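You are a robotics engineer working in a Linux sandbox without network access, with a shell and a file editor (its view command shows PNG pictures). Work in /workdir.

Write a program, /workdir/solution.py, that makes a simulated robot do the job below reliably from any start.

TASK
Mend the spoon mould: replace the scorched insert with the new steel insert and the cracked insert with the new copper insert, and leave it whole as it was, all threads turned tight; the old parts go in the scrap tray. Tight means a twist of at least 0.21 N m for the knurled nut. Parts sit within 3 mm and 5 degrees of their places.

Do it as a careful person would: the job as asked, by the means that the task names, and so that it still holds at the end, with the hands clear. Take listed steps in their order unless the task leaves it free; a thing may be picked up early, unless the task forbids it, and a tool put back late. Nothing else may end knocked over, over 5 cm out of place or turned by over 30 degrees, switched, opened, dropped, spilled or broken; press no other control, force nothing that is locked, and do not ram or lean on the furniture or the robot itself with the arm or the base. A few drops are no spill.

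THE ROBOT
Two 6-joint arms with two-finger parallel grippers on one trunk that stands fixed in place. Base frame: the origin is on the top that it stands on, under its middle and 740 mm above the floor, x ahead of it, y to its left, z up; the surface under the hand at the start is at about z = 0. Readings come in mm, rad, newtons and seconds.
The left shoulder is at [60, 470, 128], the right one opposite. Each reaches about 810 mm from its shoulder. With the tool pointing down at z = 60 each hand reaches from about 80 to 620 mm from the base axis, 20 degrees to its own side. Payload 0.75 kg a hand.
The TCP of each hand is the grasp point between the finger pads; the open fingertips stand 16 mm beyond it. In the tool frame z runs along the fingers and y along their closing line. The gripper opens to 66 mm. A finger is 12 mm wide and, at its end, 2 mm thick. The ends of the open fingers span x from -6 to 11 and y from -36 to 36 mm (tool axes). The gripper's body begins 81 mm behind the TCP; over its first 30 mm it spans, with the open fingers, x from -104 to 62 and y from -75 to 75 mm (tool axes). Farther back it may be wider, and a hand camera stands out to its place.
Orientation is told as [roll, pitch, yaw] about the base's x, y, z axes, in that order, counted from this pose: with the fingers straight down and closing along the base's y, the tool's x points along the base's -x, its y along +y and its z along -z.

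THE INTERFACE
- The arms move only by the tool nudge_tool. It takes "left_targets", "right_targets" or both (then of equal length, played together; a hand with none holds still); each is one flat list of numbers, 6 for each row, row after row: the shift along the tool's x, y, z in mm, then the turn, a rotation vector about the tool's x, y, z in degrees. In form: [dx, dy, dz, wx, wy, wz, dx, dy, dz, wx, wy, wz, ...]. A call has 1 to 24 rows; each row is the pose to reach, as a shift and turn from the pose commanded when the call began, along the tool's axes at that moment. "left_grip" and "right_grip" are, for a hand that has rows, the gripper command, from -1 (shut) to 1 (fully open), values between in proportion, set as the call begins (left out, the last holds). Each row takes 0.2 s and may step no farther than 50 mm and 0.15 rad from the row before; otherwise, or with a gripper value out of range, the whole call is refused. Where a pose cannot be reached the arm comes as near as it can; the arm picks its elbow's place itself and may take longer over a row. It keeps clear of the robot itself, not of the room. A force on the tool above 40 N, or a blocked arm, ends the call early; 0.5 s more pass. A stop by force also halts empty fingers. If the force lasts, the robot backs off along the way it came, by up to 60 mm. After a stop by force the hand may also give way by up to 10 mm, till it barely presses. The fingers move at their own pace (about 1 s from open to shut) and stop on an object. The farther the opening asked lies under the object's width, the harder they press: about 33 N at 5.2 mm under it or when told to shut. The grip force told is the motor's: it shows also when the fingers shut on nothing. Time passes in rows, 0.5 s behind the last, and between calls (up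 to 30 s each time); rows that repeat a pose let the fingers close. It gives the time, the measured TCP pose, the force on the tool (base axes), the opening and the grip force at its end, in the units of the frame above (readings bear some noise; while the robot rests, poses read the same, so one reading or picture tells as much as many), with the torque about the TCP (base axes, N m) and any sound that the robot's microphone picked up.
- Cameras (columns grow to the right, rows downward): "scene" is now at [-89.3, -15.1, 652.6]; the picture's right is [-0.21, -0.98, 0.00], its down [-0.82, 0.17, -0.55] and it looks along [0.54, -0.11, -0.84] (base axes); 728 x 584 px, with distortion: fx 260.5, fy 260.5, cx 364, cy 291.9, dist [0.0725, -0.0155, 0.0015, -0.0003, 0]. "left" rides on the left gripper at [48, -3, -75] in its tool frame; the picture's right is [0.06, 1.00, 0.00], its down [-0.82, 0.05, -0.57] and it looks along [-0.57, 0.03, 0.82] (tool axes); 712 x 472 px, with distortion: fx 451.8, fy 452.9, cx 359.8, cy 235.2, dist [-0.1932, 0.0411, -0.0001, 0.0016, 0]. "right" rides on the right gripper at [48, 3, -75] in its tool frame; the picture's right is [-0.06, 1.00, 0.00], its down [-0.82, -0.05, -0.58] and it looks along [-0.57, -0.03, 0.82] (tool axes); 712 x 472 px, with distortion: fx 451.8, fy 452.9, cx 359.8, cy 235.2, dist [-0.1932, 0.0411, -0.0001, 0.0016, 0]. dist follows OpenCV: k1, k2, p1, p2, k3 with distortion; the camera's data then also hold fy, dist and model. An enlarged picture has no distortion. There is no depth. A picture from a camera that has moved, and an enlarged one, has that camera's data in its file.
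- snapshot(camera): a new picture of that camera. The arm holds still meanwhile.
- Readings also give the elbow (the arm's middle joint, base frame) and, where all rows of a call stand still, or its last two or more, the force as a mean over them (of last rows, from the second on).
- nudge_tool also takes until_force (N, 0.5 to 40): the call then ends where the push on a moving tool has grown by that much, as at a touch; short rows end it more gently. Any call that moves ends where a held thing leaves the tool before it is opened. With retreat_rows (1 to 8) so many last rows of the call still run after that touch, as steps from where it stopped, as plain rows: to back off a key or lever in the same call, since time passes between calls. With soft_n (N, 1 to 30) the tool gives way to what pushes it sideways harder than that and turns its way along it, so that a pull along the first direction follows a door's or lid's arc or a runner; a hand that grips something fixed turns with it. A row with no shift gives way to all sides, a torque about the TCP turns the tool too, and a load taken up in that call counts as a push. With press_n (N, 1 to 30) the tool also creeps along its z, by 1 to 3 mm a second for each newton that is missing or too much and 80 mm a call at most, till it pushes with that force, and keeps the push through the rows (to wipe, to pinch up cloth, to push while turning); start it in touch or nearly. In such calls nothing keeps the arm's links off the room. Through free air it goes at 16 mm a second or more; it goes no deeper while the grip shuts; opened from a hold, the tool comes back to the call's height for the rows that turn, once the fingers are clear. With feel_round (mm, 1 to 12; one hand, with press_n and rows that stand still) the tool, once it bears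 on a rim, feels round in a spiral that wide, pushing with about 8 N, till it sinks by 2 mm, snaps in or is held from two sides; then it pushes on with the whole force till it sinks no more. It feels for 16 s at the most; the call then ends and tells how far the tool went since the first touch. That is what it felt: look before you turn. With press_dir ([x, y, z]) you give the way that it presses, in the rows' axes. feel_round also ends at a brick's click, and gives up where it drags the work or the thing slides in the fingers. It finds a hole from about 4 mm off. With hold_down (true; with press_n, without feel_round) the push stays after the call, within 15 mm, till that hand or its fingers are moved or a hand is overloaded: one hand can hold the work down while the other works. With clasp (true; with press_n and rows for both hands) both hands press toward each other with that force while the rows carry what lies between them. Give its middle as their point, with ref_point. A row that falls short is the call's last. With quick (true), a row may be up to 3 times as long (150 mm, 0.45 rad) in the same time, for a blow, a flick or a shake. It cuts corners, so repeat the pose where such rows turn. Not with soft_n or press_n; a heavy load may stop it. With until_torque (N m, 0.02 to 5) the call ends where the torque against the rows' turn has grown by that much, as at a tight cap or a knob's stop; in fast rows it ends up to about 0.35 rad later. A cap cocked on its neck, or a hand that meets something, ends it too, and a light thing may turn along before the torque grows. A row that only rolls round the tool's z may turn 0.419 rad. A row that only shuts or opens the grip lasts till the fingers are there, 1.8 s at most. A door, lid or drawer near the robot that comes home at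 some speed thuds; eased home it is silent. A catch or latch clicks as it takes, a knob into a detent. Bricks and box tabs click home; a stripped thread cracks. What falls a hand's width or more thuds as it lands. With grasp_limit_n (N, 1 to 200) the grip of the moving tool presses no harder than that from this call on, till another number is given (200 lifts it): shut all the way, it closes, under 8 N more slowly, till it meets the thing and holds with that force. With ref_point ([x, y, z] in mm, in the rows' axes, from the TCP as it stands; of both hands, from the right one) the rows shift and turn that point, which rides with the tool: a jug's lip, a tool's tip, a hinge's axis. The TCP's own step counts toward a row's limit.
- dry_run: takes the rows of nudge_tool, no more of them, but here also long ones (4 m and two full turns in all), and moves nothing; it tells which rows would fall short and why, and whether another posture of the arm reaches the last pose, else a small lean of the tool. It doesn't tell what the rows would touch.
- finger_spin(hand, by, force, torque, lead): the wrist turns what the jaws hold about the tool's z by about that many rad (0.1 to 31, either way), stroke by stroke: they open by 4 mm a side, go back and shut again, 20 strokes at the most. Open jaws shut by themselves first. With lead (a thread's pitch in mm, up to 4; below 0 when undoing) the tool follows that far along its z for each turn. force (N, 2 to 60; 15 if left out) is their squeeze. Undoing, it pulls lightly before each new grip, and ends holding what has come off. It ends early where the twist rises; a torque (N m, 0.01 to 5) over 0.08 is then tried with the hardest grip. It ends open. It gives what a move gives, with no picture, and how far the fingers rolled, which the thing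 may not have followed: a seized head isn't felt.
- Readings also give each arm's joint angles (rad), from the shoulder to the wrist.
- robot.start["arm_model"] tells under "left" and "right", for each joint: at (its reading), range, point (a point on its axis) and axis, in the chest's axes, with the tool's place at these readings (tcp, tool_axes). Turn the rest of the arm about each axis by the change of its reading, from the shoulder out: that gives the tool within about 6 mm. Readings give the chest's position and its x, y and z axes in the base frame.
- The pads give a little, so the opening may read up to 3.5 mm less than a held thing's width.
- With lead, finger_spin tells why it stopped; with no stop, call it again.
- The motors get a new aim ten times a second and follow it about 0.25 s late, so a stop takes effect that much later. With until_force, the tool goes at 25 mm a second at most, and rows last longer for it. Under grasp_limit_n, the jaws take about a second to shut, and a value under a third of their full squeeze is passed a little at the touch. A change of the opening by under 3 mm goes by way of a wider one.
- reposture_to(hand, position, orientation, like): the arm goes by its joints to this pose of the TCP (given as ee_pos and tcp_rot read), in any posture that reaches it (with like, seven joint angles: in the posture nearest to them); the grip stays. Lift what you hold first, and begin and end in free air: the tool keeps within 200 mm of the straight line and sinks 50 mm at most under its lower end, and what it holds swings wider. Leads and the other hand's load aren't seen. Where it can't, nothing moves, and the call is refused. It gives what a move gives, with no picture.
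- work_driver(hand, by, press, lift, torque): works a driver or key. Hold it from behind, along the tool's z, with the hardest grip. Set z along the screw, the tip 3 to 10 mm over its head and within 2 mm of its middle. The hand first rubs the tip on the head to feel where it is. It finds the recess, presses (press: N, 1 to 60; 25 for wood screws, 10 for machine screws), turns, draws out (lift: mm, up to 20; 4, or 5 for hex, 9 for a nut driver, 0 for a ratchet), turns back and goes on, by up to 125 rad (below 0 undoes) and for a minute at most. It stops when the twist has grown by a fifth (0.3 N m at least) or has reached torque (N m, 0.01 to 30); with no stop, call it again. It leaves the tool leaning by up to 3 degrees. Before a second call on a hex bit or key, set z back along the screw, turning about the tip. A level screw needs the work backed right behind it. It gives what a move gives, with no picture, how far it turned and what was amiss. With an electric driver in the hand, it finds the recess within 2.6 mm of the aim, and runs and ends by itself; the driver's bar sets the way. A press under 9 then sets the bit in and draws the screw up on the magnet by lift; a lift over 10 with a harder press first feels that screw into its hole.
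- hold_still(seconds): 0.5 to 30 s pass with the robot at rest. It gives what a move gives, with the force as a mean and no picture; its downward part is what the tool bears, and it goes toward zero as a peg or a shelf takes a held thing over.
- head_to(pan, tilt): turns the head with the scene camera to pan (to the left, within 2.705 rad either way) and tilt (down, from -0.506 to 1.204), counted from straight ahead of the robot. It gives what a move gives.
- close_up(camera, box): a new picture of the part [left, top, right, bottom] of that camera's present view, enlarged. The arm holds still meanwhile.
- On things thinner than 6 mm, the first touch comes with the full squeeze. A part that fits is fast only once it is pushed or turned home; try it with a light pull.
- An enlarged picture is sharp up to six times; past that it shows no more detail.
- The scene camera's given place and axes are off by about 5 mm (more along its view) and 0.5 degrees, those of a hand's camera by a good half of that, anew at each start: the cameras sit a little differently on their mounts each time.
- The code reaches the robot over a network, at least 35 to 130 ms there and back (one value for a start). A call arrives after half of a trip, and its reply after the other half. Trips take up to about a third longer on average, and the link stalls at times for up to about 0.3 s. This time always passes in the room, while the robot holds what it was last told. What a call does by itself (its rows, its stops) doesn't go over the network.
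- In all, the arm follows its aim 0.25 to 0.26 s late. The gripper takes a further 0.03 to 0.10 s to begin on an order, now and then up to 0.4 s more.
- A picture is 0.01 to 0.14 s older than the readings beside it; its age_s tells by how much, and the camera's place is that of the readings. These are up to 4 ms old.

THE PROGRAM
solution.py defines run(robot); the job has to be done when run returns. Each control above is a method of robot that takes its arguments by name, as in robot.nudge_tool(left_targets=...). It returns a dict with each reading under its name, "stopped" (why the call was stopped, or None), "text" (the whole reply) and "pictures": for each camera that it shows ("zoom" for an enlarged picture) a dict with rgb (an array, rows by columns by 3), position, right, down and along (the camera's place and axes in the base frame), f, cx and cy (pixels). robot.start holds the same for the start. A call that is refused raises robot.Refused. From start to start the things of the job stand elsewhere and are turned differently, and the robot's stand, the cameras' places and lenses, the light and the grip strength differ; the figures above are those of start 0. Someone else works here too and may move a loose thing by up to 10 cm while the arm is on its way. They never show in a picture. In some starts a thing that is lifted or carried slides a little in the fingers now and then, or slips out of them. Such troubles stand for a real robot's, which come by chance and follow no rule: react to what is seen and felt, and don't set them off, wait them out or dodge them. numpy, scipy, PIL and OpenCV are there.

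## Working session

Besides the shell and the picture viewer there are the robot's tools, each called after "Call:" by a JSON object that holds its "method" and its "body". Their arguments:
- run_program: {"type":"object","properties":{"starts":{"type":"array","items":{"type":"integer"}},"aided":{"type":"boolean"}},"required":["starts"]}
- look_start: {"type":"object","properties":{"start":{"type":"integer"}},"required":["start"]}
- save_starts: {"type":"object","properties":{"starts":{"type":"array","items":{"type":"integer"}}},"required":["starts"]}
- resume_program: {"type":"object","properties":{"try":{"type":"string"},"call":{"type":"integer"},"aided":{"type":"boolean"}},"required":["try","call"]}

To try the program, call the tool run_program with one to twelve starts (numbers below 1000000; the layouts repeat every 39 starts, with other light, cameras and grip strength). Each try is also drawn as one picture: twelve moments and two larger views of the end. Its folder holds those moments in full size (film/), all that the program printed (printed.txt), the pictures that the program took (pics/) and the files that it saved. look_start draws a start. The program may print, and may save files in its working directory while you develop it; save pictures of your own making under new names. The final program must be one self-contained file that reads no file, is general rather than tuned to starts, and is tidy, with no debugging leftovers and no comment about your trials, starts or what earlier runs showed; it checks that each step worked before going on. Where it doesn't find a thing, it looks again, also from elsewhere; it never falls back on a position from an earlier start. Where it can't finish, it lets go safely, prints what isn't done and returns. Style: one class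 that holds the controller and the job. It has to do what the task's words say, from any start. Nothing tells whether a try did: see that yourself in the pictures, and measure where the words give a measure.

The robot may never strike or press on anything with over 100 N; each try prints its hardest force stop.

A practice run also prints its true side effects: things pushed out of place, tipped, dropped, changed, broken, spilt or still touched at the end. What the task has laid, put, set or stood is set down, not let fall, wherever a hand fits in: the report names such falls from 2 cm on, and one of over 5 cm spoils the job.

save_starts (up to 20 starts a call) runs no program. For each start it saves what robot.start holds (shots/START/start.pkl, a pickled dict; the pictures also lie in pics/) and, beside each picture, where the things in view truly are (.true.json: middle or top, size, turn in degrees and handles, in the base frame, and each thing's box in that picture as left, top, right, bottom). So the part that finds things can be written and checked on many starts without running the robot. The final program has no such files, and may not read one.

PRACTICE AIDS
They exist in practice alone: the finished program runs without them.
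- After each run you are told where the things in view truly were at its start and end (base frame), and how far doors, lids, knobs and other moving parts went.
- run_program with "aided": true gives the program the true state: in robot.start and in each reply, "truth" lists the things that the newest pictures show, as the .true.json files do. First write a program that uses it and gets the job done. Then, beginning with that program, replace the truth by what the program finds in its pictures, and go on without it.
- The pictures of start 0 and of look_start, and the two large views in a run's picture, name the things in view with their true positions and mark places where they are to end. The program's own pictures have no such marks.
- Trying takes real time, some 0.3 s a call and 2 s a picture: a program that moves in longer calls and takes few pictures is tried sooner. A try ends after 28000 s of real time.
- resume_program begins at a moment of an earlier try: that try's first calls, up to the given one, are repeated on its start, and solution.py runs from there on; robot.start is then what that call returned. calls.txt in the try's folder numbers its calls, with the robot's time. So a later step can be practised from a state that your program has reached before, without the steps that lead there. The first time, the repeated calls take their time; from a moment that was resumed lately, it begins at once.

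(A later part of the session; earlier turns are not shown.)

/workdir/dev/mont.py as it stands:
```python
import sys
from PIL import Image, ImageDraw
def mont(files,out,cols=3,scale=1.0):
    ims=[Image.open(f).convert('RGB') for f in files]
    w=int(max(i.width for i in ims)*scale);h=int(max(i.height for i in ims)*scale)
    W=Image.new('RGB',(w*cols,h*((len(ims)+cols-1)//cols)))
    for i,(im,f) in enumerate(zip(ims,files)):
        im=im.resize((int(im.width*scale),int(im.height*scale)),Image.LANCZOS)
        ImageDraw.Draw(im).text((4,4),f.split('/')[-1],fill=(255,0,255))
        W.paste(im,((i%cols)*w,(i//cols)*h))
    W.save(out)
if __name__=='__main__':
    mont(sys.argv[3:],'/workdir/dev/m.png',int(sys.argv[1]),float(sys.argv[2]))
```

```bash
cd /workdir; cut -c1-230 runs/009_start6/printed.txt | head -40; ls runs/009_start6/pics/*.png | tr '\n' ' ' | sed 's/runs.009_start6.pics.//g';  python3 dev/mont.py 3 0.75 $(ls runs/009_start6/pics/*zoom.png | sort | tail -7)
```

```text
2 go [ 145 -150  125] true [ 147.  -147.6  128.4] 200.8 [143.4, -150.2, 132.9] [ 2.6 -2.9 87.9] F [4.5, 12.9, -5.9] T [-0.03, 0.1, 0.03] w 55.8 33.0 None
4 go [ 145 -150   35] true [ 145.3 -149.6   34.5] 203.0 [141.7, -152.2, 39.0] [ 3.2 -2.9 88. ] F [-0.9, 0.4, -0.5] T [-0.29, 0.04, 0.01] w 55.8 33.3 None
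[('steel insert', [294.0, 52.0, 17.0], 159.0, 0, [6.0, 29.0]), ('copper insert', [344.0, 148.0, 17.0], 114.0, 0, [6.0, 29.0]), ('retainer frame', [266.0, -150.0, 43.0], -90.0, 0, [35.0, 51.0]), ('sprue plate', [145.0, -149.0, 28.0
6 go [ 145 -150    8] true [ 145.6 -149.4   19.1] 204.9 [142.0, -152.0, 23.6] [ 3.3 -3.  87.7] F [-0.5, -2.6, -3.6] T [0.53, -0.03, -0.03] w 55.8 32.6 stopped in row 7 (right hand): the force on the tool changed by as much as was 
7 grip 205.9 [141.4, -153.2, 23.6] [ 3.4 -2.6 87.8] F [-0.9, -4.0, -1.2] T [0.22, -0.12, 0.03] w 66.0 0.2 None
8 go [ 145 -150   55] true [ 144.3 -153.4   45.5] 207.4 [140.7, -156.0, 50.0] [ 3.9 -1.2 87.8] F [1.0, 1.3, -7.7] T [0.29, -0.04, -0.03] w 66.0 0.0 None
[('steel insert', [294.0, 52.0, 17.0], 159.0, 0, [6.0, 29.0]), ('copper insert', [344.0, 148.0, 17.0], 114.0, 0, [6.0, 29.0]), ('retainer frame', [266.0, -150.0, 43.0], -90.0, 0, [35.0, 51.0]), ('sprue plate', [145.0, -149.0, 13.0
10 go [ 145 -210  120] true [ 145.2 -205.3  124.1] 208.8 [141.6, -207.9, 128.6] [ 3.7 -2.2 87.7] F [3.6, 10.4, -0.1] T [0.2, -0.02, -0.05] w 66.0 0.0 None
[('steel insert', [294.0, 52.0, 17.0], 159.0, 0, [6.0, 29.0]), ('copper insert', [344.0, 148.0, 17.0], 114.0, 0, [6.0, 29.0]), ('retainer frame', [266.0, -150.0, 43.0], -90.0, 0, [35.0, 51.0]), ('sprue plate', [145.0, -149.0, 13.0
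16 go [ 227. -149.  125.] true [ 227.7 -150.5  125.2] 213.2 [224.1, -153.1, 129.7] [ 2.5  3.5 -2.5] F [-3.7, -8.8, -1.2] T [-0.13, 0.11, 0.03] w 66.0 0.1 None
look 0.68 true [ 230.6 -151.7  127.8] [-0.3  1.1 -0.8] dp [ 6.5  1.4 -1.9] [-2.85 -2.35  1.79]
19 go [ 267. -189.  125.] true [ 267.9 -187.9  124.4] 217.6 [261.4, -189.3, 126.3] [ 2.5 -2.6 88.5] F [6.2, 9.4, -0.6] T [0.2, -0.1, -0.04] w 66.0 0.1 None
look 0.87 true [ 267.9 -188.3  123.7] [ 0.1  0.2 90.6] dp [ 6.5  1.  -2.6] [-2.83 -2.35  1.98]
23 go [ 267. -149.   85.] true [ 266.7 -146.5   84.5] 220.3 [260.2, -147.5, 87.1] [ 2.4 -2.9 88.1] F [-4.3, -5.7, 0.2] T [0.15, -0.19, -0.03] w 66.0 0.0 None
look 0.75 true [ 266.3 -146.1   83. ] [ 0.7 -0.5 90.6] dp [ 6.1  1.4 -4.1] [-2.48 -1.69  2.5 ]
27 go [ 267. -149.   55.] true [ 267.2 -148.7   53.7] 223.4 [261.1, -150.1, 57.8] [ 1.7 -2.3 87.2] F [-0.1, -2.3, 2.9] T [0.24, -0.15, 0.01] w 66.0 0.0 None
look 0.81 true [ 265.8 -148.3   53.9] [-0.2  0.1 90. ] dp [ 4.7  1.8 -3.9] [-2.47 -1.84  2.73]
29 grip 225.1 [262.4, -150.6, 57.6] [ 1.5 -2.4 87.3] F [2.2, 1.6, 3.0] T [0.2, 0.03, 0.07] w 55.8 32.8 None
32 go [ 267. -149.   63.] true [ 268.6 -149.2   57.7] 227.1 [262.5, -150.6, 61.8] [ 1.9 -1.8 87.5] F [10.0, 9.8, -13.8] T [0.5, -0.39, 0.05] w 55.8 32.6 None
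[('steel insert', [294.0, 52.0, 17.0], 159.0, 0, [6.0, 29.0]), ('copper insert', [344.0, 148.0, 17.0], 114.0, 0, [6.0, 29.0]), ('retainer frame', [266.0, -150.0, 47.0], -90.0, 0, [38.0, 56.0]), ('sprue plate', [145.0, -149.0, 13.0
35 go [ 267. -149.   71.] true [ 268.1 -149.5   72.2] 229.4 [262.0, -150.9, 76.3] [ 1.8 -2.4 87.5] F [16.8, 17.0, -12.6] T [0.19, -0.28, 0.11] w 55.8 32.7 None
[('steel insert', [294.0, 52.0, 17.0], 159.0, 0, [6.0, 29.0]), ('copper insert', [344.0, 148.0, 17.0], 114.0, 0, [6.0, 29.0]), ('retainer frame', [266.0, -150.0, 61.0], -90.0, 1, [52.0, 70.0]), ('sprue plate', [145.0, -149.0, 13.0
38 go [ 267. -149.   85.] true [ 267.9 -150.1   86.1] 231.4 [261.8, -151.5, 90.2] [ 1.9 -2.2 87.5] F [15.0, 11.3, -17.0] T [0.58, -0.25, 0.23] w 55.8 32.9 None
[('steel insert', [294.0, 52.0, 17.0], 159.0, 0, [6.0, 29.0]), ('copper insert', [344.0, 148.0, 17.0], 114.0, 0, [6.0, 29.0]), ('retainer frame', [265.0, -150.0, 75.0], -90.0, 1, [65.0, 85.0]), ('sprue plate', [145.0, -149.0, 13.0
41 go [ 267. -149.  100.] true [ 267.1 -150.4   99.8] 233.3 [261.0, -151.8, 103.9] [ 1.4 -2.1 87.4] F [13.1, 7.7, -15.4] T [0.36, -0.49, 0.18] w 55.8 32.5 None
[('steel insert', [294.0, 52.0, 17.0], 159.0, 0, [6.0, 29.0]), ('copper insert', [343.0, 147.0, 17.0], 114.0, 0, [6.0, 29.0]), ('retainer frame', [265.0, -151.0, 89.0], -90.0, 2, [77.0, 101.0]), ('sprue plate', [145.0, -149.0, 13.
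44 go [ 267. -149.  115.] true [ 265.3 -150.9  114.9] 235.7 [259.2, -152.3, 119.0] [ 2.4 -1.9 87.4] F [4.7, -1.3, -13.0] T [0.05, -0.13, 0.48] w 55.8 32.9 None
[('steel insert', [294.0, 52.0, 17.0], 159.0, 0, [6.0, 29.0]), ('copper insert', [343.0, 147.0, 17.0], 114.0, 0, [6.0, 29.0]), ('retainer frame', [263.0, -151.0, 104.0], -89.0, 8, [79.0, 129.0]), ('sprue plate', [145.0, -149.0, 13
47 go [  50 -200  125] true [ 204.3 -163.3  127.5] 237.3 [198.2, -164.7, 131.6] [-0.8 -3.7 91.3] F [-3.5, -9.5, -4.6] T [-0.12, 0.21, -0.04] w 55.8 33.5 stopped in row 5 (right hand): the arm was blocked (hand on something outside
49 go [  50 -200   35] true [  50.2 -201.1   32.3] 240.0 [44.1, -202.5, 36.4] [ 1.7 -2.2 87.3] F [1.1, 4.1, 1.4] T [-0.46, 0.0, 0.09] w 55.8 33.1 None
[('steel insert', [294.0, 52.0, 17.0], 159.0, 0, [6.0, 29.0]), ('copper insert', [343.0, 147.0, 17.0], 114.0, 0, [6.0, 29.0]), ('retainer frame', [49.0, -212.0, 16.0], -90.0, 4, [0.0, 31.0]), ('sprue plate', [145.0, -149.0, 13.0],
51 go [  50 -200    8] true [  48.7 -200.3   24.7] 241.7 [42.6, -201.7, 28.8] [ 1.7 -2.8 87.1] F [1.7, 3.1, -2.9] T [0.49, 0.13, -0.05] w 55.8 33.1 stopped in row 5 (right hand): the force on the tool changed by as much as was ask
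52 grip 242.7 [42.4, -204.2, 28.7] [ 1.7 -2.1 87.1] F [1.7, -4.0, -2.0] T [0.25, 0.04, 0.01] w 66.0 0.0 None
53 go [  50 -200   55] true [  49.5 -202.7   48.4] 244.0 [43.4, -204.1, 52.5] [ 1.7 -0.9 87.2] F [-2.0, 1.5, -8.6] T [0.23, -0.01, -0.01] w 66.0 0.1 None
[('steel insert', [294.0, 52.0, 17.0], 159.0, 0, [6.0, 29.0]), ('copper insert', [343.0, 147.0, 17.0], 114.0, 0, [6.0, 29.0]), ('retainer frame', [47.0, -212.0, 8.0], -90.0, 0, [0.0, 16.0]), ('sprue plate', [145.0, -149.0, 13.0], 
55 go [  50 -260  120] true [  51.5 -256.7  122. ] 245.4 [45.4, -258.1, 126.1] [ 1.9 -1.7 87. ] F [0.7, 7.9, -1.4] T [0.2, 0.08, -0.04] w 66.0 0.0 None
[('steel insert', [294.0, 52.0, 17.0], 159.0, 0, [6.0, 29.0]), ('copper insert', [343.0, 147.0, 17.0], 114.0, 0, [6.0, 29.0]), ('retainer frame', [47.0, -212.0, 8.0], -90.0, 0, [0.0, 16.0]), ('sprue plate', [145.0, -149.0, 13.0], 
60 go [ 227. -149.  135.] true [ 223.8 -152.   139.2] 249.0 [217.7, -153.4, 143.3] [ 3.2  2.  -1.8] F [-4.7, -8.2, -2.4] T [0.18, -0.16, 0.0] w 66.0 0.1 None
[('steel insert', [294.0, 52.0, 17.0], 159.0, 0, [6.0, 29.0]), ('copper insert', [343.0, 147.0, 17.0], 114.0, 0, [6.0, 29.0]), ('retainer frame', [47.0, -212.0, 8.0], -90.0, 0, [0.0, 16.0]), ('sprue plate', [145.0, -149.0, 13.0], 
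62 go [227. -89. 115.] true [228.4 -91.8 115.5] 250.2 [222.3, -93.2, 119.6] [ 2.1  2.1 -2.9] F [-5.1, -9.7, -1.5] T [-0.06, 0.14, 0.01] w 66.0 0.0 None
157_scene.png 161_right.png 165_right.png 167_right.png 168_zoom.png 169_zoom.png 170_zoom.png 174_right.png 177_right.png 181_right.png 185_right.png 188_right.png 191_right.png 194_right.png 197_right.png 200_right.png 203_right.png 204_zoom.png 209_right.png 213_right.png 215_right.png 216_zoom.png 217_zoom.png 218_zoom.png 220_right.png 223_right.png 225_right.png 227_right.png 229_right.png 232_right.png 241_right.png 
```

View /workdir/dev/m.png

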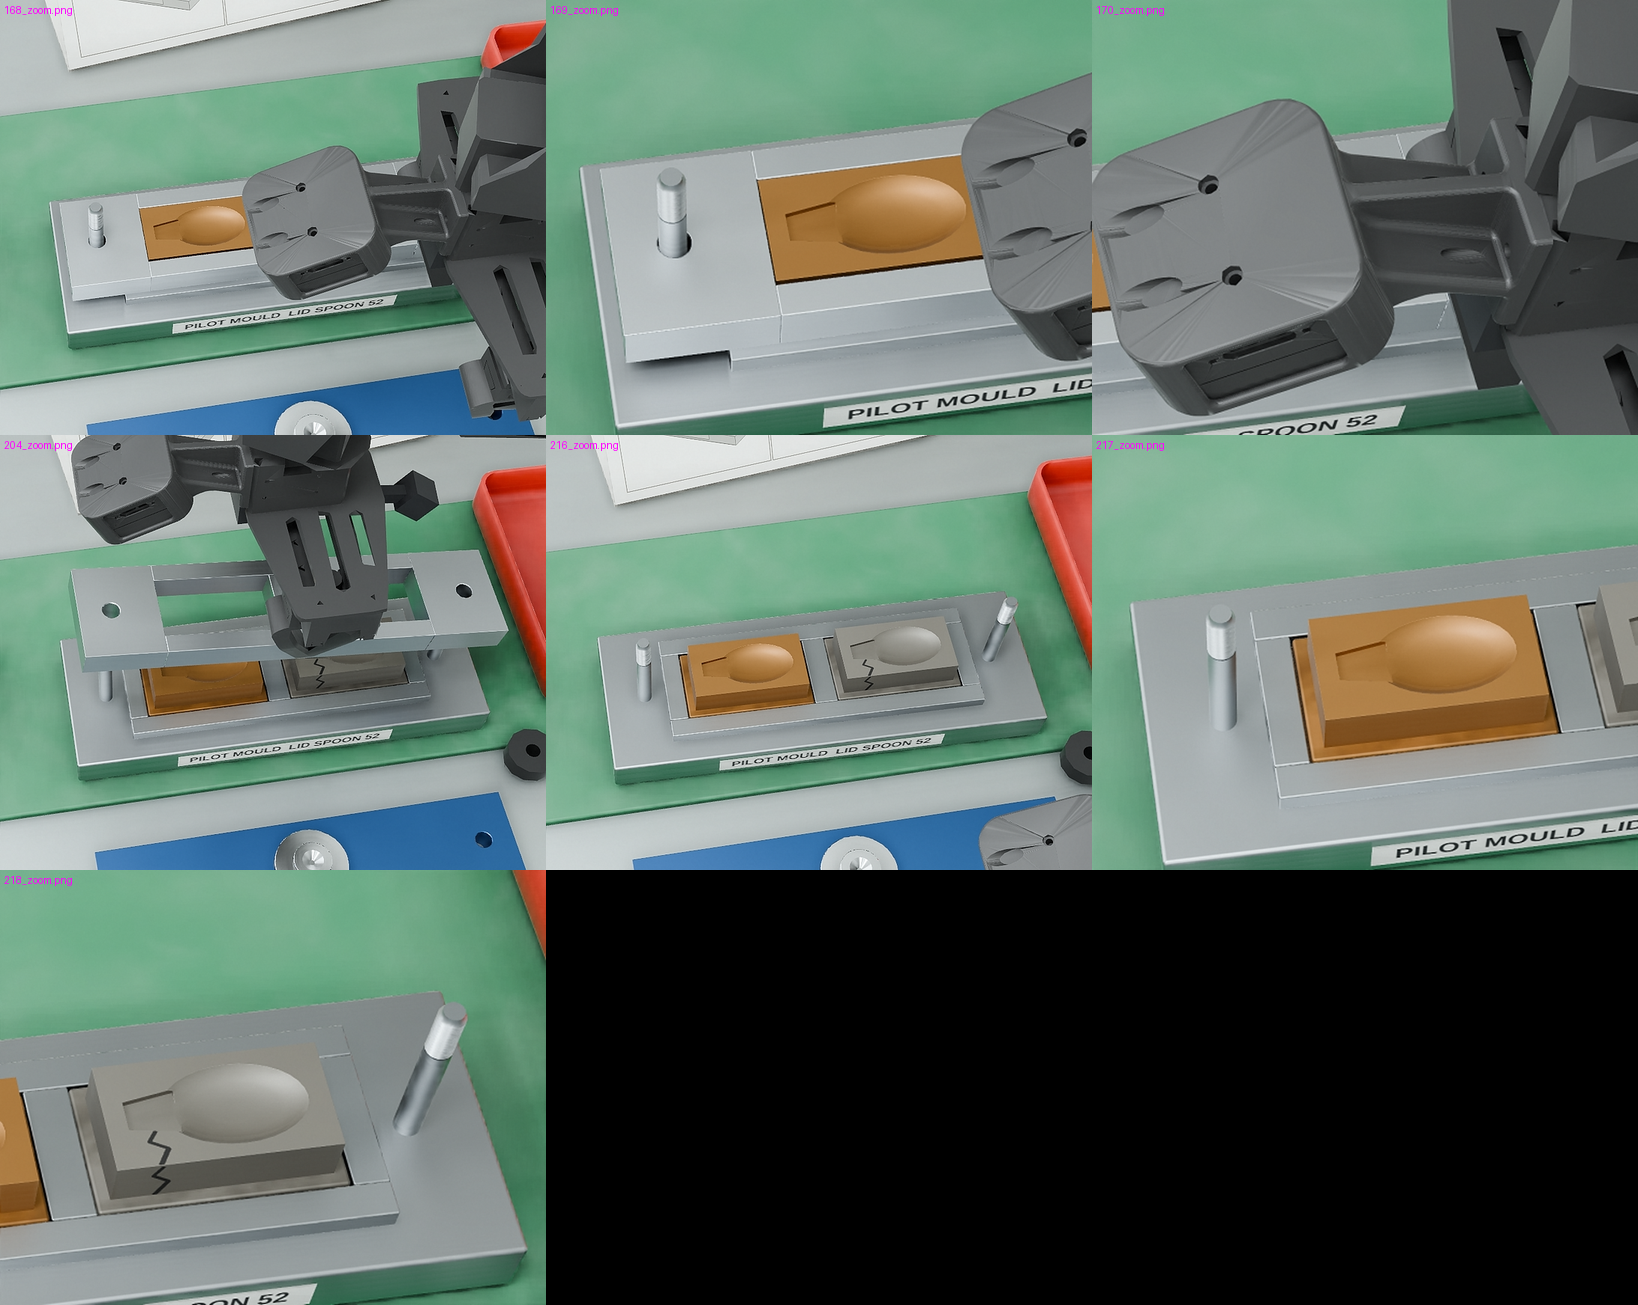

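```bash
cd /workdir; ls; ls dev runs; cat dev/base.py dev/vis0.py
```

```text
dev
pics
runs
shots
solution.py
start0
dev:
base.py
ex.py
fing.py
kin.py
leaf.png
m.png
mk.sh
mont.py
ov.png
t1.py
vis0.py
vis1.py

runs:
001_start0
003_start0
004_start6
005_start6
006_start6
007_start6
008_start6
009_start6
import pickle, time
import numpy as np
from scipy.spatial.transform import Rotation as Rot
R0=np.diag([-1.,1,-1])
def rpy2R(r): return Rot.from_euler('xyz',r).as_matrix()@R0
def R2rpy(R): return Rot.from_matrix(R@R0).as_euler('xyz')
def down(yaw,pitch=0,roll=0):
    # yaw deg; pitch about tool y, roll about tool x
    return Rot.from_euler('z',yaw,degrees=True).as_matrix()@R0@Rot.from_euler('yx',[pitch,roll],degrees=True).as_matrix()
class X:
    def __init__(s,robot):
        s.r=robot; s.last=dict(robot.start); s.log=[]
    def call(s,name,**k):
        t=time.time()
        r=getattr(s.r,name)(**k)
        s.last.update({a:b for a,b in r.items()})
        s.log.append((name,k,{a:b for a,b in r.items() if a!='pictures'},{c:{a:b for a,b in p.items() if a!='rgb'} for c,p in r.get('pictures',{}).items()}))
        s.dt=time.time()-t
        return r
    def pose(s,h): return np.array(s.last[h+'_ee_pos']),rpy2R(s.last[h+'_tcp_rot'])
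    def show(s,h,tag=''):
        l=s.last
        print(len(s.log),tag,l['clock'],l[h+'_ee_pos'],np.round(np.degrees(l[h+'_tcp_rot']),1),'F',l[h+'_wrist_force'],'T',l[h+'_ft_torque'],'w',l[h+'_width'],l[h+'_grasp_force'],l['stopped'])
    def move(s,h,p,R=None,step=30,astep=0.12,hold=0,**k):
        p0,Rc=s.pose(h)
        if R is None: R=Rc
        d=Rc.T@(np.array(p)-p0); w=Rot.from_matrix(Rc.T@R).as_rotvec()
        n=int(max(1,np.ceil(np.linalg.norm(d)/step),np.ceil(np.linalg.norm(w)/astep)))
        if n+hold>24:
            f=0.5
            s.move(h,p0+Rc@d*f,Rc@Rot.from_rotvec(w*f).as_matrix(),step,astep,**k)
            return s.move(h,p,R,step,astep,hold,**k)
        rows=[]
        for i in list(range(1,n+1))+[n]*hold:
            rows+=list(d*i/n)+list(np.degrees(w)*i/n)
        return s.call('nudge_tool',**{h+'_targets':[float(x) for x in rows]},**k)
    def save(s,n='log.pkl'): pickle.dump((s.r.start,s.log),open(n,'wb'))
    def thing(s,name,i=0): return [t for t in s.last['truth'] if t['name']==name][i]
import numpy as np, cv2, json, pickle
from scipy.spatial.transform import Rotation as Rot
def pose(p,R=np.eye(3)):
    T=np.eye(4);T[:3,:3]=R;T[:3,3]=p;return T
def rz(deg): return Rot.from_euler('z',deg,degrees=True).as_matrix()
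def inv(T): return pose(-T[:3,:3].T@T[:3,3],T[:3,:3].T)
def app(T,P): return P@T[:3,:3].T+T[:3,3]
def twist(v): return pose(v[:3],Rot.from_rotvec(v[3:]).as_matrix())
class View:
    def __init__(s,pic):
        s.rgb=pic['rgb'];s.h,s.w=s.rgb.shape[:2]
        s.f=pic['f'];s.fy=pic.get('fy',pic['f']);s.cx=pic['cx'];s.cy=pic['cy'];s.dist=np.array(pic.get('dist',[0]*5),float)
        U,_,Vt=np.linalg.svd(np.array([pic['right'],pic['down'],pic['along']]).T)
        s.T=pose(pic['position'],U@Vt)
        s.img=cv2.GaussianBlur(s.rgb.astype(np.float32),(0,0),0.7)
        s.mask=np.zeros((s.h,s.w),bool)
    def proj(s,Pc):
        z=np.maximum(Pc[...,2],1.);x=Pc[...,0]/z;y=Pc[...,1]/z
        k1,k2,p1,p2,k3=s.dist;r2=np.minimum(x*x+y*y,2.5);g=1+r2*(k1+r2*(k2+r2*k3))
        return np.stack([s.f*(x*g+2*p1*x*y+p2*(r2+2*x*x))+s.cx,s.fy*(y*g+p1*(r2+2*y*y)+2*p2*x*y)+s.cy],-1)
    def rays(s,uv):
        K=np.array([[s.f,0,s.cx],[0,s.fy,s.cy],[0,0,1]])
        xy=cv2.undistortPointsIter(np.array(uv,float).reshape(-1,1,2),K,s.dist,None,None,(3,30,1e-8)).reshape(-1,2)
        return np.c_[xy,np.ones(len(xy))]
def load(path):
    d=json.load(open(path.replace('.png','.json')));d['rgb']=cv2.imread(path)[:,:,::-1].copy();return View(d)
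```

```bash
cd /workdir; cat dev/vis1.py dev/ex.py dev/mk.sh dev/kin.py dev/mont.py
```

```text
from vis0 import *
BINS=12
def edges(s):
    img=cv2.GaussianBlur(s.rgb.astype(np.float32),(0,0),1.0)
    gx=cv2.Scharr(img,cv2.CV_32F,1,0)/32;gy=cv2.Scharr(img,cv2.CV_32F,0,1)/32
    a=(gx*gx).sum(2);b=(gx*gy).sum(2);c=(gy*gy).sum(2)
    mag=np.sqrt(np.maximum((a+c)/2+np.sqrt(((a-c)/2)**2+b*b),0)/3)
    a,b,c=[cv2.GaussianBlur(t,(0,0),1.0) for t in (a,b,c)]
    ang=0.5*np.arctan2(2*b,a-c)
    nx,ny=np.cos(ang),np.sin(ang)
    X,Y=np.meshgrid(np.arange(s.w,dtype=np.float32),np.arange(s.h,dtype=np.float32))
    m1=cv2.remap(mag,X+nx,Y+ny,cv2.INTER_LINEAR,borderMode=cv2.BORDER_REPLICATE);m0=cv2.remap(mag,X-nx,Y-ny,cv2.INTER_LINEAR,borderMode=cv2.BORDER_REPLICATE)
    noise=np.median(mag);s.noise=noise
    low=max(1.2,3*noise)
    on=(mag>low)&(mag>=m1)&(mag>m0)&~s.mask
    n,lab,st,_=cv2.connectedComponentsWithStats(on.astype(np.uint8))
    on&=st[lab,4]>=6
    v,u=np.nonzero(on)
    off=0.5*(m0[on]-m1[on])/(m0[on]+m1[on]-2*mag[on]-1e-6)
    s.exy=np.c_[u+off*nx[on],v+off*ny[on]];s.estr=np.clip(mag[on]/(4*low),0,1)**0.5;s.on=on
    ea=ang[on];s.near=np.zeros((BINS,s.h,s.w),np.int32)
    for k in range(BINS):
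        sel=np.nonzero(np.abs((ea-k*np.pi/BINS+np.pi/2)%np.pi-np.pi/2)<np.radians(18))[0]
        if not len(sel): continue
        src=np.ones((s.h,s.w),np.uint8);src[v[sel],u[sel]]=0
        _,l=cv2.distanceTransformWithLabels(src,cv2.DIST_L2,5,labelType=cv2.DIST_LABEL_PIXEL)
        s.near[k]=sel[np.clip(l-1,0,len(sel)-1)]
class Shape:
    def __init__(s): s.P=np.zeros((0,3));s.D=np.zeros((0,3));s.tag=[];s.boxes=[];s.cyls=[];s.sil=[]
    def line(s,a,b,step=1.5):
        a=np.array(a,float);b=np.array(b,float);L=np.linalg.norm(b-a);n=max(1,int(round(L/step)))
        s.P=np.r_[s.P,a+np.outer((np.arange(n)+.5)/n,b-a)];s.D=np.r_[s.D,np.tile((b-a)/n,(n,1))]
    def rect(s,sx,sy,z,x=0):
        c=[(x-sx/2,-sy/2,z),(x+sx/2,-sy/2,z),(x+sx/2,sy/2,z),(x-sx/2,sy/2,z)]
        for i in range(4): s.line(c[i-1],c[i])
        return c
    def box(s,sx,sy,z0,z1,x=0,solid=True,foot=True):
        if foot: s.rect(sx,sy,z0,x)
        for c in s.rect(sx,sy,z1,x): s.line(c,(c[0],c[1],z0))
        if solid: s.boxes.append(([x-sx/2,-sy/2,z0],[x+sx/2,sy/2,z1]))
    def ring(s,r,z,x=0,step=1.0):
        n=int(2*np.pi*r/step);t=np.arange(n)*2*np.pi/n
        s.P=np.r_[s.P,np.c_[x+r*np.cos(t),r*np.sin(t),np.full(n,z)]];s.D=np.r_[s.D,np.c_[-np.sin(t),np.cos(t),0*t]*2*np.pi*r/n]
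    def cyl(s,r,z0,z1,x=0,foot=True):
        s.ring(r,z1,x)
        if foot: s.ring(r,z0,x)
        s.cyls.append((x,r,z0,z1))
    def hides(s,P,C,eps=0.15):
        d=C-P;d=np.where(np.abs(d)<1e-9,1e-9,d);hid=np.zeros(len(P),bool)
        for lo,hi in s.boxes:
            t0=(np.array(lo)+[eps,eps,-0.0]-P)/d;t1=(np.array(hi)-eps-P)/d
            hid|=np.maximum(np.minimum(t0,t1).max(1),1e-4)<np.minimum(np.maximum(t0,t1).min(1),1)
        for x,r,z0,z1 in s.cyls:
            q=P[:,:2]-[x,0];a=(d[:,:2]**2).sum(1);b=(q*d[:,:2]).sum(1);disc=b*b-a*((q*q).sum(1)-(r-eps)**2)
            root=np.sqrt(np.maximum(disc,0));t0=(z0-P[:,2])/d[:,2];t1=(z1-eps-P[:,2])/d[:,2]
            hid|=(disc>0)&(np.maximum(np.maximum((-b-root)/a,np.minimum(t0,t1)),1e-4)<np.minimum(np.minimum((root-b)/a,np.maximum(t0,t1)),1))
        return hid
    def visible(s,T,others=()):
        C=inv(T)[:3,3];P=[s.P];D=[s.D]
        for x,r,z0,z1 in s.cyls:
            q=C[:2]-[x,0];L=np.linalg.norm(q)
            if L>r+1:
                n=max(1,int(z1-z0));z=z0+(np.arange(n)+.5)*(z1-z0)/n
                for sg in (1,-1):
                    t=np.arctan2(q[1],q[0])+sg*np.arccos(r/L)
                    P.append(np.c_[np.full(n,x+r*np.cos(t)),np.full(n,r*np.sin(t)),z]);D.append(np.tile([0,0,(z1-z0)/n],(n,1)))
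        P=np.concatenate(P);D=np.concatenate(D)
        ok=~s.hides(P,C)
        for sh,To in others:
            M=inv(To)@T;ok&=~sh.hides(app(M,P),app(M,C))
        return P[ok],D[ok]
def thin(v,T,P,D,n,margin=0):
    Pc=app(T,P);uv=v.proj(Pc);L=np.linalg.norm(v.proj(app(T,P+D))-uv,axis=1)
    ok=(Pc[:,2]>20)&(uv[:,0]>-margin)&(uv[:,0]<v.w+margin)&(uv[:,1]>-margin)&(uv[:,1]<v.h+margin)
    c=np.cumsum(L*ok);gap=max(2,c[-1]/n)
    keep=np.diff(np.floor(np.r_[0,c]/gap))>0
    return P[keep],D[keep]
def match(v,Ts,P,D):
    Pc=P@Ts[:,:3,:3].transpose(0,2,1)+Ts[:,None,:3,3]
    uv=v.proj(Pc);t=v.proj(Pc+0.2*D@Ts[:,:3,:3].transpose(0,2,1))-uv
    t/=np.linalg.norm(t,axis=-1,keepdims=True)+1e-12
    n=np.stack([-t[...,1],t[...,0]],-1)
    k=np.round(np.arctan2(n[...,1],n[...,0])*BINS/np.pi).astype(int)%BINS
    u=np.clip(np.round(uv[...,0]).astype(int),0,v.w-1);w=np.clip(np.round(uv[...,1]).astype(int),0,v.h-1)
    seen=(u>2)&(u<v.w-3)&(w>2)&(w<v.h-3)&~v.mask[w,u]
    i=v.near[k,w,u];e=v.exy[i]-uv
    r=(e*n).sum(-1);d2=r*r+np.maximum(np.abs((e*t).sum(-1))-1,0)**2
    return Pc,uv,n,r,d2,v.estr[i]*seen,seen
def twists(V):
    T=np.tile(np.eye(4),(len(V),1,1));T[:,:3,:3]=Rot.from_rotvec(V[:,3:]).as_matrix();T[:,:3,3]=V[:,:3];return T
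def untwist(T): return np.concatenate([T[...,:3,3],Rot.from_matrix(T[...,:3,:3]).as_rotvec()],-1)
def fit(v,shape,T0,pivot,sig,others=(),tries=2000,keep=24,seed=0):
    """T = pivot @ twist(z*sig) @ inv(pivot) @ T0"""
    sig=np.array(sig,float)*np.r_[1,1,1,[np.pi/180]*3];B=inv(pivot)@T0
    Pa,Da=shape.visible(T0,others)
    P,D=thin(v,T0,Pa,Da,160,40)
    Z=np.random.default_rng(seed).normal(size=(tries,6));Z[0]=0
    mk=lambda Z:pivot@twists(Z*sig)@B
    Pc,uv,n,r,d2,w,seen=match(v,mk(Z),P,D)
    sc=(w*np.exp(-d2/(2*25))).sum(1)/np.maximum(seen.sum(1),0.6*seen[0].sum())
    Z=Z[np.argsort(-sc)[:keep]]
    def step(Z,P,D,s):
        Pc,uv,n,r,d2,w,seen=match(v,mk(Z),P,D)
        g=np.stack([((v.proj(Pc+e*0.01)-uv)*n).sum(-1)*100 for e in np.eye(3)],-1)@pivot[:3,:3]
        q=(Pc-pivot[:3,3])@pivot[:3,:3]-(Z*sig)[:,None,:3]
        J=np.concatenate([g,np.cross(q,g)],-1)*sig
        W=w/(1+d2/s**2)**2/(s*s)*min(1,60/len(P))
        H=np.einsum('kn,kni,knj->kij',W,J,J)
        dZ=np.linalg.solve(H+np.eye(6),(np.einsum('kn,kni,kn->ki',W,J,r)-Z)[...,None])[...,0]
        return Z+dZ,(w*np.exp(-d2/(2*1.3**2))).sum(1)/np.maximum(seen.sum(1),1),H
    P,D=thin(v,T0,Pa,Da,300,40)
    for s in (6,5,4,3,3,2.5,2,2,1.5,1.5,1.2,1.2): Z,sc,H=step(Z,P,D,s)
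    o=np.argsort(-(sc-0.002*(Z*Z).sum(1)));Z=Z[o[:1]]
    T=mk(Z)[0];P,D=thin(v,T,*shape.visible(T,others),1200)
    for s in (2,1.5,1.2,1,1,.8,.8,.8): Z,sc,H=step(Z,P,D,s)
    return mk(Z)[0],sc[0],np.sqrt(np.diag(np.linalg.inv(H[0]+np.eye(6))))*sig*np.r_[1,1,1,[180/np.pi]*3]
def draw(v,items,scale=2,show_edges=False):
    im=v.rgb.copy()
    if show_edges: im[v.on]=(255,255,0)
    im=cv2.resize(im,None,fx=scale,fy=scale,interpolation=cv2.INTER_CUBIC)
    for i,(sh,T) in enumerate(items):
        P,D=sh.visible(T,[o for j,o in enumerate(items) if j!=i]);Pc=app(T,P)
        for p in v.proj(Pc[Pc[:,2]>10]):
            cv2.circle(im,(int(((p[0]+.5)*scale-.5)*16),int(((p[1]+.5)*scale-.5)*16)),12,[(255,0,255),(0,255,255),(255,128,0),(0,255,0)][i%4],-1,cv2.LINE_AA,4)
    return im
def mount(h):
    s=1 if h=='right' else -1
    al=np.array([-0.5736,-0.0343*s,0.8184]);ri=np.array([-0.0598*s,0.9982,0]);al/=np.linalg.norm(al);ri-=al*(al@ri);ri/=np.linalg.norm(ri)
    return pose([47.65,2.9*s,-75.6],np.array([ri,np.cross(al,ri),al]).T)
def fshape(w):
    p=[8.43,0.16,16.14,-1.41,16.25,-19.12,4.01,17.2,18.5,2.42]
    s=Shape()
    for sg in (-1,1):
        A=[p[0],sg*(w/2+p[1]),p[2]];B=[p[3],sg*(w/2+p[1]),p[4]];C=[p[5],sg*(w/2+p[6]),-45];A2=[p[0],sg*(w/2+p[1]+p[9]),p[2]];O=[p[7],sg*(w/2+p[8]),-25]
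        for a,b,n in ((A,B,14),(B,C,50),(A2,O,50)):
            a=np.array(a);b=np.array(b);t=(np.arange(n)+1.5)/(n+2)
            s.P=np.r_[s.P,a+np.outer(t,b-a)];s.D=np.r_[s.D,np.tile((b-a)/n,(n,1))]
    return s
def fmask(v,cam,w):
    m=np.zeros((v.h,v.w),np.uint8)
    for sg in (-1,1):
        P=np.array([[-23.8,6.4,-45],[-12.6,3.3,-14.4],[-1.4,0.1,16.2],[8.5,0.1,16.2],[8.5,2.2,16.2],[12.6,11,-4.4],[16.8,19.9,-25]]);P[:,1]=sg*(P[:,1]+w/2)
        uv=v.proj(app(inv(cam),P));ex=v.w*(sg+1)/2+sg*50
        cv2.fillPoly(m,[np.round(np.r_[uv,[[ex,uv[-1,1]-15],[ex,v.h+50]]]).astype(np.int32)],1)
    v.mask=cv2.dilate(m,np.ones((7,7),np.uint8))>0
def assembled(nuts=(-102,102)):
    s=Shape();s.box(250,90,0,20);s.box(180,60,20,29);s.box(240,56,29,45);s.box(240,56,45,61)
    s.cyl(20,61,64,foot=False);s.cyl(10,64,70,foot=False)
    for x in nuts: s.cyl(14.7,66,78,x);s.ring(3,79,x)
    return s
class Y(X):
    def __init__(s,robot,cam=None):
        X.__init__(s,robot);s.cam={};s.dp={h:np.zeros(3) for h in ('left','right')};s.dR={h:np.eye(3) for h in ('left','right')}
        for h in ('left','right'):
            if cam: s.cam[h]=np.array(cam[h]);continue
            v=View(robot.start['pictures'][h]);edges(v)
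            T,sc,sd=fit(v,fshape(66),inv(mount(h)),np.eye(4),[2,2,2,.3,.3,.3],tries=1000);s.cam[h]=inv(T);print(h,'mount',sc,(inv(T)[:3,3]-mount(h)[:3,3]).round(1))
    def true(s,h):
        p,R=s.pose(h);return pose(p+s.dp[h],s.dR[h]@R)
    def look(s,h,shape,M,sig=(3,3,3,2,2,2),upd=True):
        v=View(s.call('snapshot',camera=h)['pictures'][h]);fmask(v,s.cam[h],s.last[h+'_width']);edges(v)
        T,sc,sd=fit(v,shape,inv(s.true(h)@s.cam[h])@M,inv(s.cam[h]),sig)
        W=M@inv(T)@inv(s.cam[h]);p,R=s.pose(h)
        print('look',round(sc,2),'true',W[:3,3].round(1),np.degrees(R2rpy(W[:3,:3])).round(1),'dp',(W[:3,3]-p).round(1),np.degrees(Rot.from_matrix(W[:3,:3]@R.T).as_rotvec()).round(2))
        if upd: s.dp[h]=W[:3,3]-p;s.dR[h]=W[:3,:3]@R.T
    def go(s,h,p,R=None,n=3,**k):
        if R is None: R=s.true(h)[:3,:3]
        for i in range(n):
            r=s.move(h,np.array(p)-s.dp[h],s.dR[h].T@R,**k)
            if r['stopped']: break
        s.show(h,f'go {np.round(p,1)} true {s.true(h)[:3,3].round(1)}')
    def grip(s,h,w,**k):
        s.call('nudge_tool',**{h+'_targets':[0]*6,h+'_grip':float(w/33-1)},**k);s.show(h,'grip')
    def roll(s,h,ang,step=0.41,pre=0,post=0,dz=0,**k):
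        n=int(np.ceil(abs(ang)/step));rows=[]
        for i in [0]*pre+list(range(1,n+1))+[n]*post: rows+=[0,0,float(dz*i/n),0,0,float(np.degrees(ang)*i/n)]
        t=s.last['clock'];r=s.call('nudge_tool',**{h+'_targets':rows},**k)
        s.show(h,f"roll {ang:.2f} n={n} sim {s.last['clock']-t:.1f} real {s.dt:.1f} q7={s.last[h+'_joint angles'][6]}");return r
    def q7(s,h): return s.last[h+'_joint angles'][6]*(1 if h=='right' else -1)
    def zoom(s,p,half=70):
        v=View(s.scene);uv=v.proj(app(inv(v.T),np.array(p,float)));k=half*v.f/np.linalg.norm(v.T[:3,3]-p)
        return s.call('close_up',camera='scene',box=[int(uv[0]-k*1.25),int(uv[1]-k),int(uv[0]+k*1.25),int(uv[1]+k)])
    def unroll(s,h,yaw):
        q=s.q7(h);cur=np.degrees(s.last[h+'_tcp_rot'][2]);d=(cur-yaw+180)%360-180;d=np.radians(d)
        if q+d>3: d-=2*np.pi
        if q+d<-3: d+=2*np.pi
        s.roll(h,d)
#!/bin/bash
cd /workdir/dev; (cat base.py vis0.py; tail -n +2 vis1.py; cat ex.py; cat) > ../solution.py
from vis0 import *
from base import rpy2R
IDX=[0,1,3,4,5,6]
class Kin:
    def __init__(s,st,h):
        m=st['arm_model'][h];c=np.array(st['chest position'])
        s.q0=np.array(m['at'])[IDX];s.pt=np.array(m['point'])[IDX]+c;ax=np.array(m['axis'])[IDX];s.ax=ax/np.linalg.norm(ax,axis=1)[:,None]
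        U,_,V=np.linalg.svd(np.array(m['tool_axes']).T);s.T0=pose(np.array(m['tcp'])+c,U@V)
    def fk(s,q):
        T=np.eye(4);A=[];P=[]
        for a,p,d in zip(s.ax,s.pt,q-s.q0):
            A.append(T[:3,:3]@a);P.append(app(T,p));R=Rot.from_rotvec(a*d).as_matrix();T=T@pose(p-R@p,R)
        T=T@s.T0;A=np.array(A);P=np.array(P)
        return T,np.r_[np.cross(A,T[:3,3]-P).T,A.T]
    def ik(s,T,q):
        for i in range(20):
            F,J=s.fk(q);e=np.r_[T[:3,3]-F[:3,3],Rot.from_matrix(T[:3,:3]@F[:3,:3].T).as_rotvec()];q=q+np.linalg.solve(J,e)
            if np.abs(e).max()<1e-5: break
        return q
if __name__=='__main__':
  np.set_printoptions(suppress=True,linewidth=200,precision=3)
  for run in ('003_start0','005_start6'):
    st,log=pickle.load(open(f'../runs/{run}/log.pkl','rb'));h='right';K=Kin(st,h)
    C=pose(st[h+'_ee_pos'],rpy2R(st[h+'_tcp_rot']));E=[];TT=[];qp=K.q0
    for n,k,r,p in log:
        if n=='finger_spin':break
        if n!='nudge_tool':continue
        row=np.array(k[h+'_targets'][-6:]);C=C@twist(np.r_[row[:3],np.radians(row[3:])])
        q=np.array(r[h+'_joint angles'])[IDX];F,J=K.fk(q);Tm=pose(r[h+'_ee_pos'],rpy2R(r[h+'_tcp_rot']))
        qm=K.ik(Tm,q);qc=K.ik(C,q)
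        tau=J.T@np.r_[np.array(r[h+'_wrist_force'])/1000,r[h+'_ft_torque']]
        print((F[:3,3]-Tm[:3,3]).round(1),'dq',(1000*(qm-qp)).round(0),'e',(1000*(qc-qm)).round(0),'tau',tau.round(2));E.append(qc-qm);TT.append(tau);qp=qm
    E=np.array(E);TT=np.array(TT)
    for j in range(6):
        c=np.polyfit(E[:,j],TT[:,j],1);print(j,c,np.std(TT[:,j]-np.polyval(c,E[:,j])))
import sys
from PIL import Image, ImageDraw
def mont(files,out,cols=3,scale=1.0):
    ims=[Image.open(f).convert('RGB') for f in files]
    w=int(max(i.width for i in ims)*scale);h=int(max(i.height for i in ims)*scale)
    W=Image.new('RGB',(w*cols,h*((len(ims)+cols-1)//cols)))
    for i,(im,f) in enumerate(zip(ims,files)):
        im=im.resize((int(im.width*scale),int(im.height*scale)),Image.LANCZOS)
        ImageDraw.Draw(im).text((4,4),f.split('/')[-1],fill=(255,0,255))
        W.paste(im,((i%cols)*w,(i//cols)*h))
    W.save(out)
if __name__=='__main__':
    mont(sys.argv[3:],'/workdir/dev/m.png',int(sys.argv[1]),float(sys.argv[2]))
```

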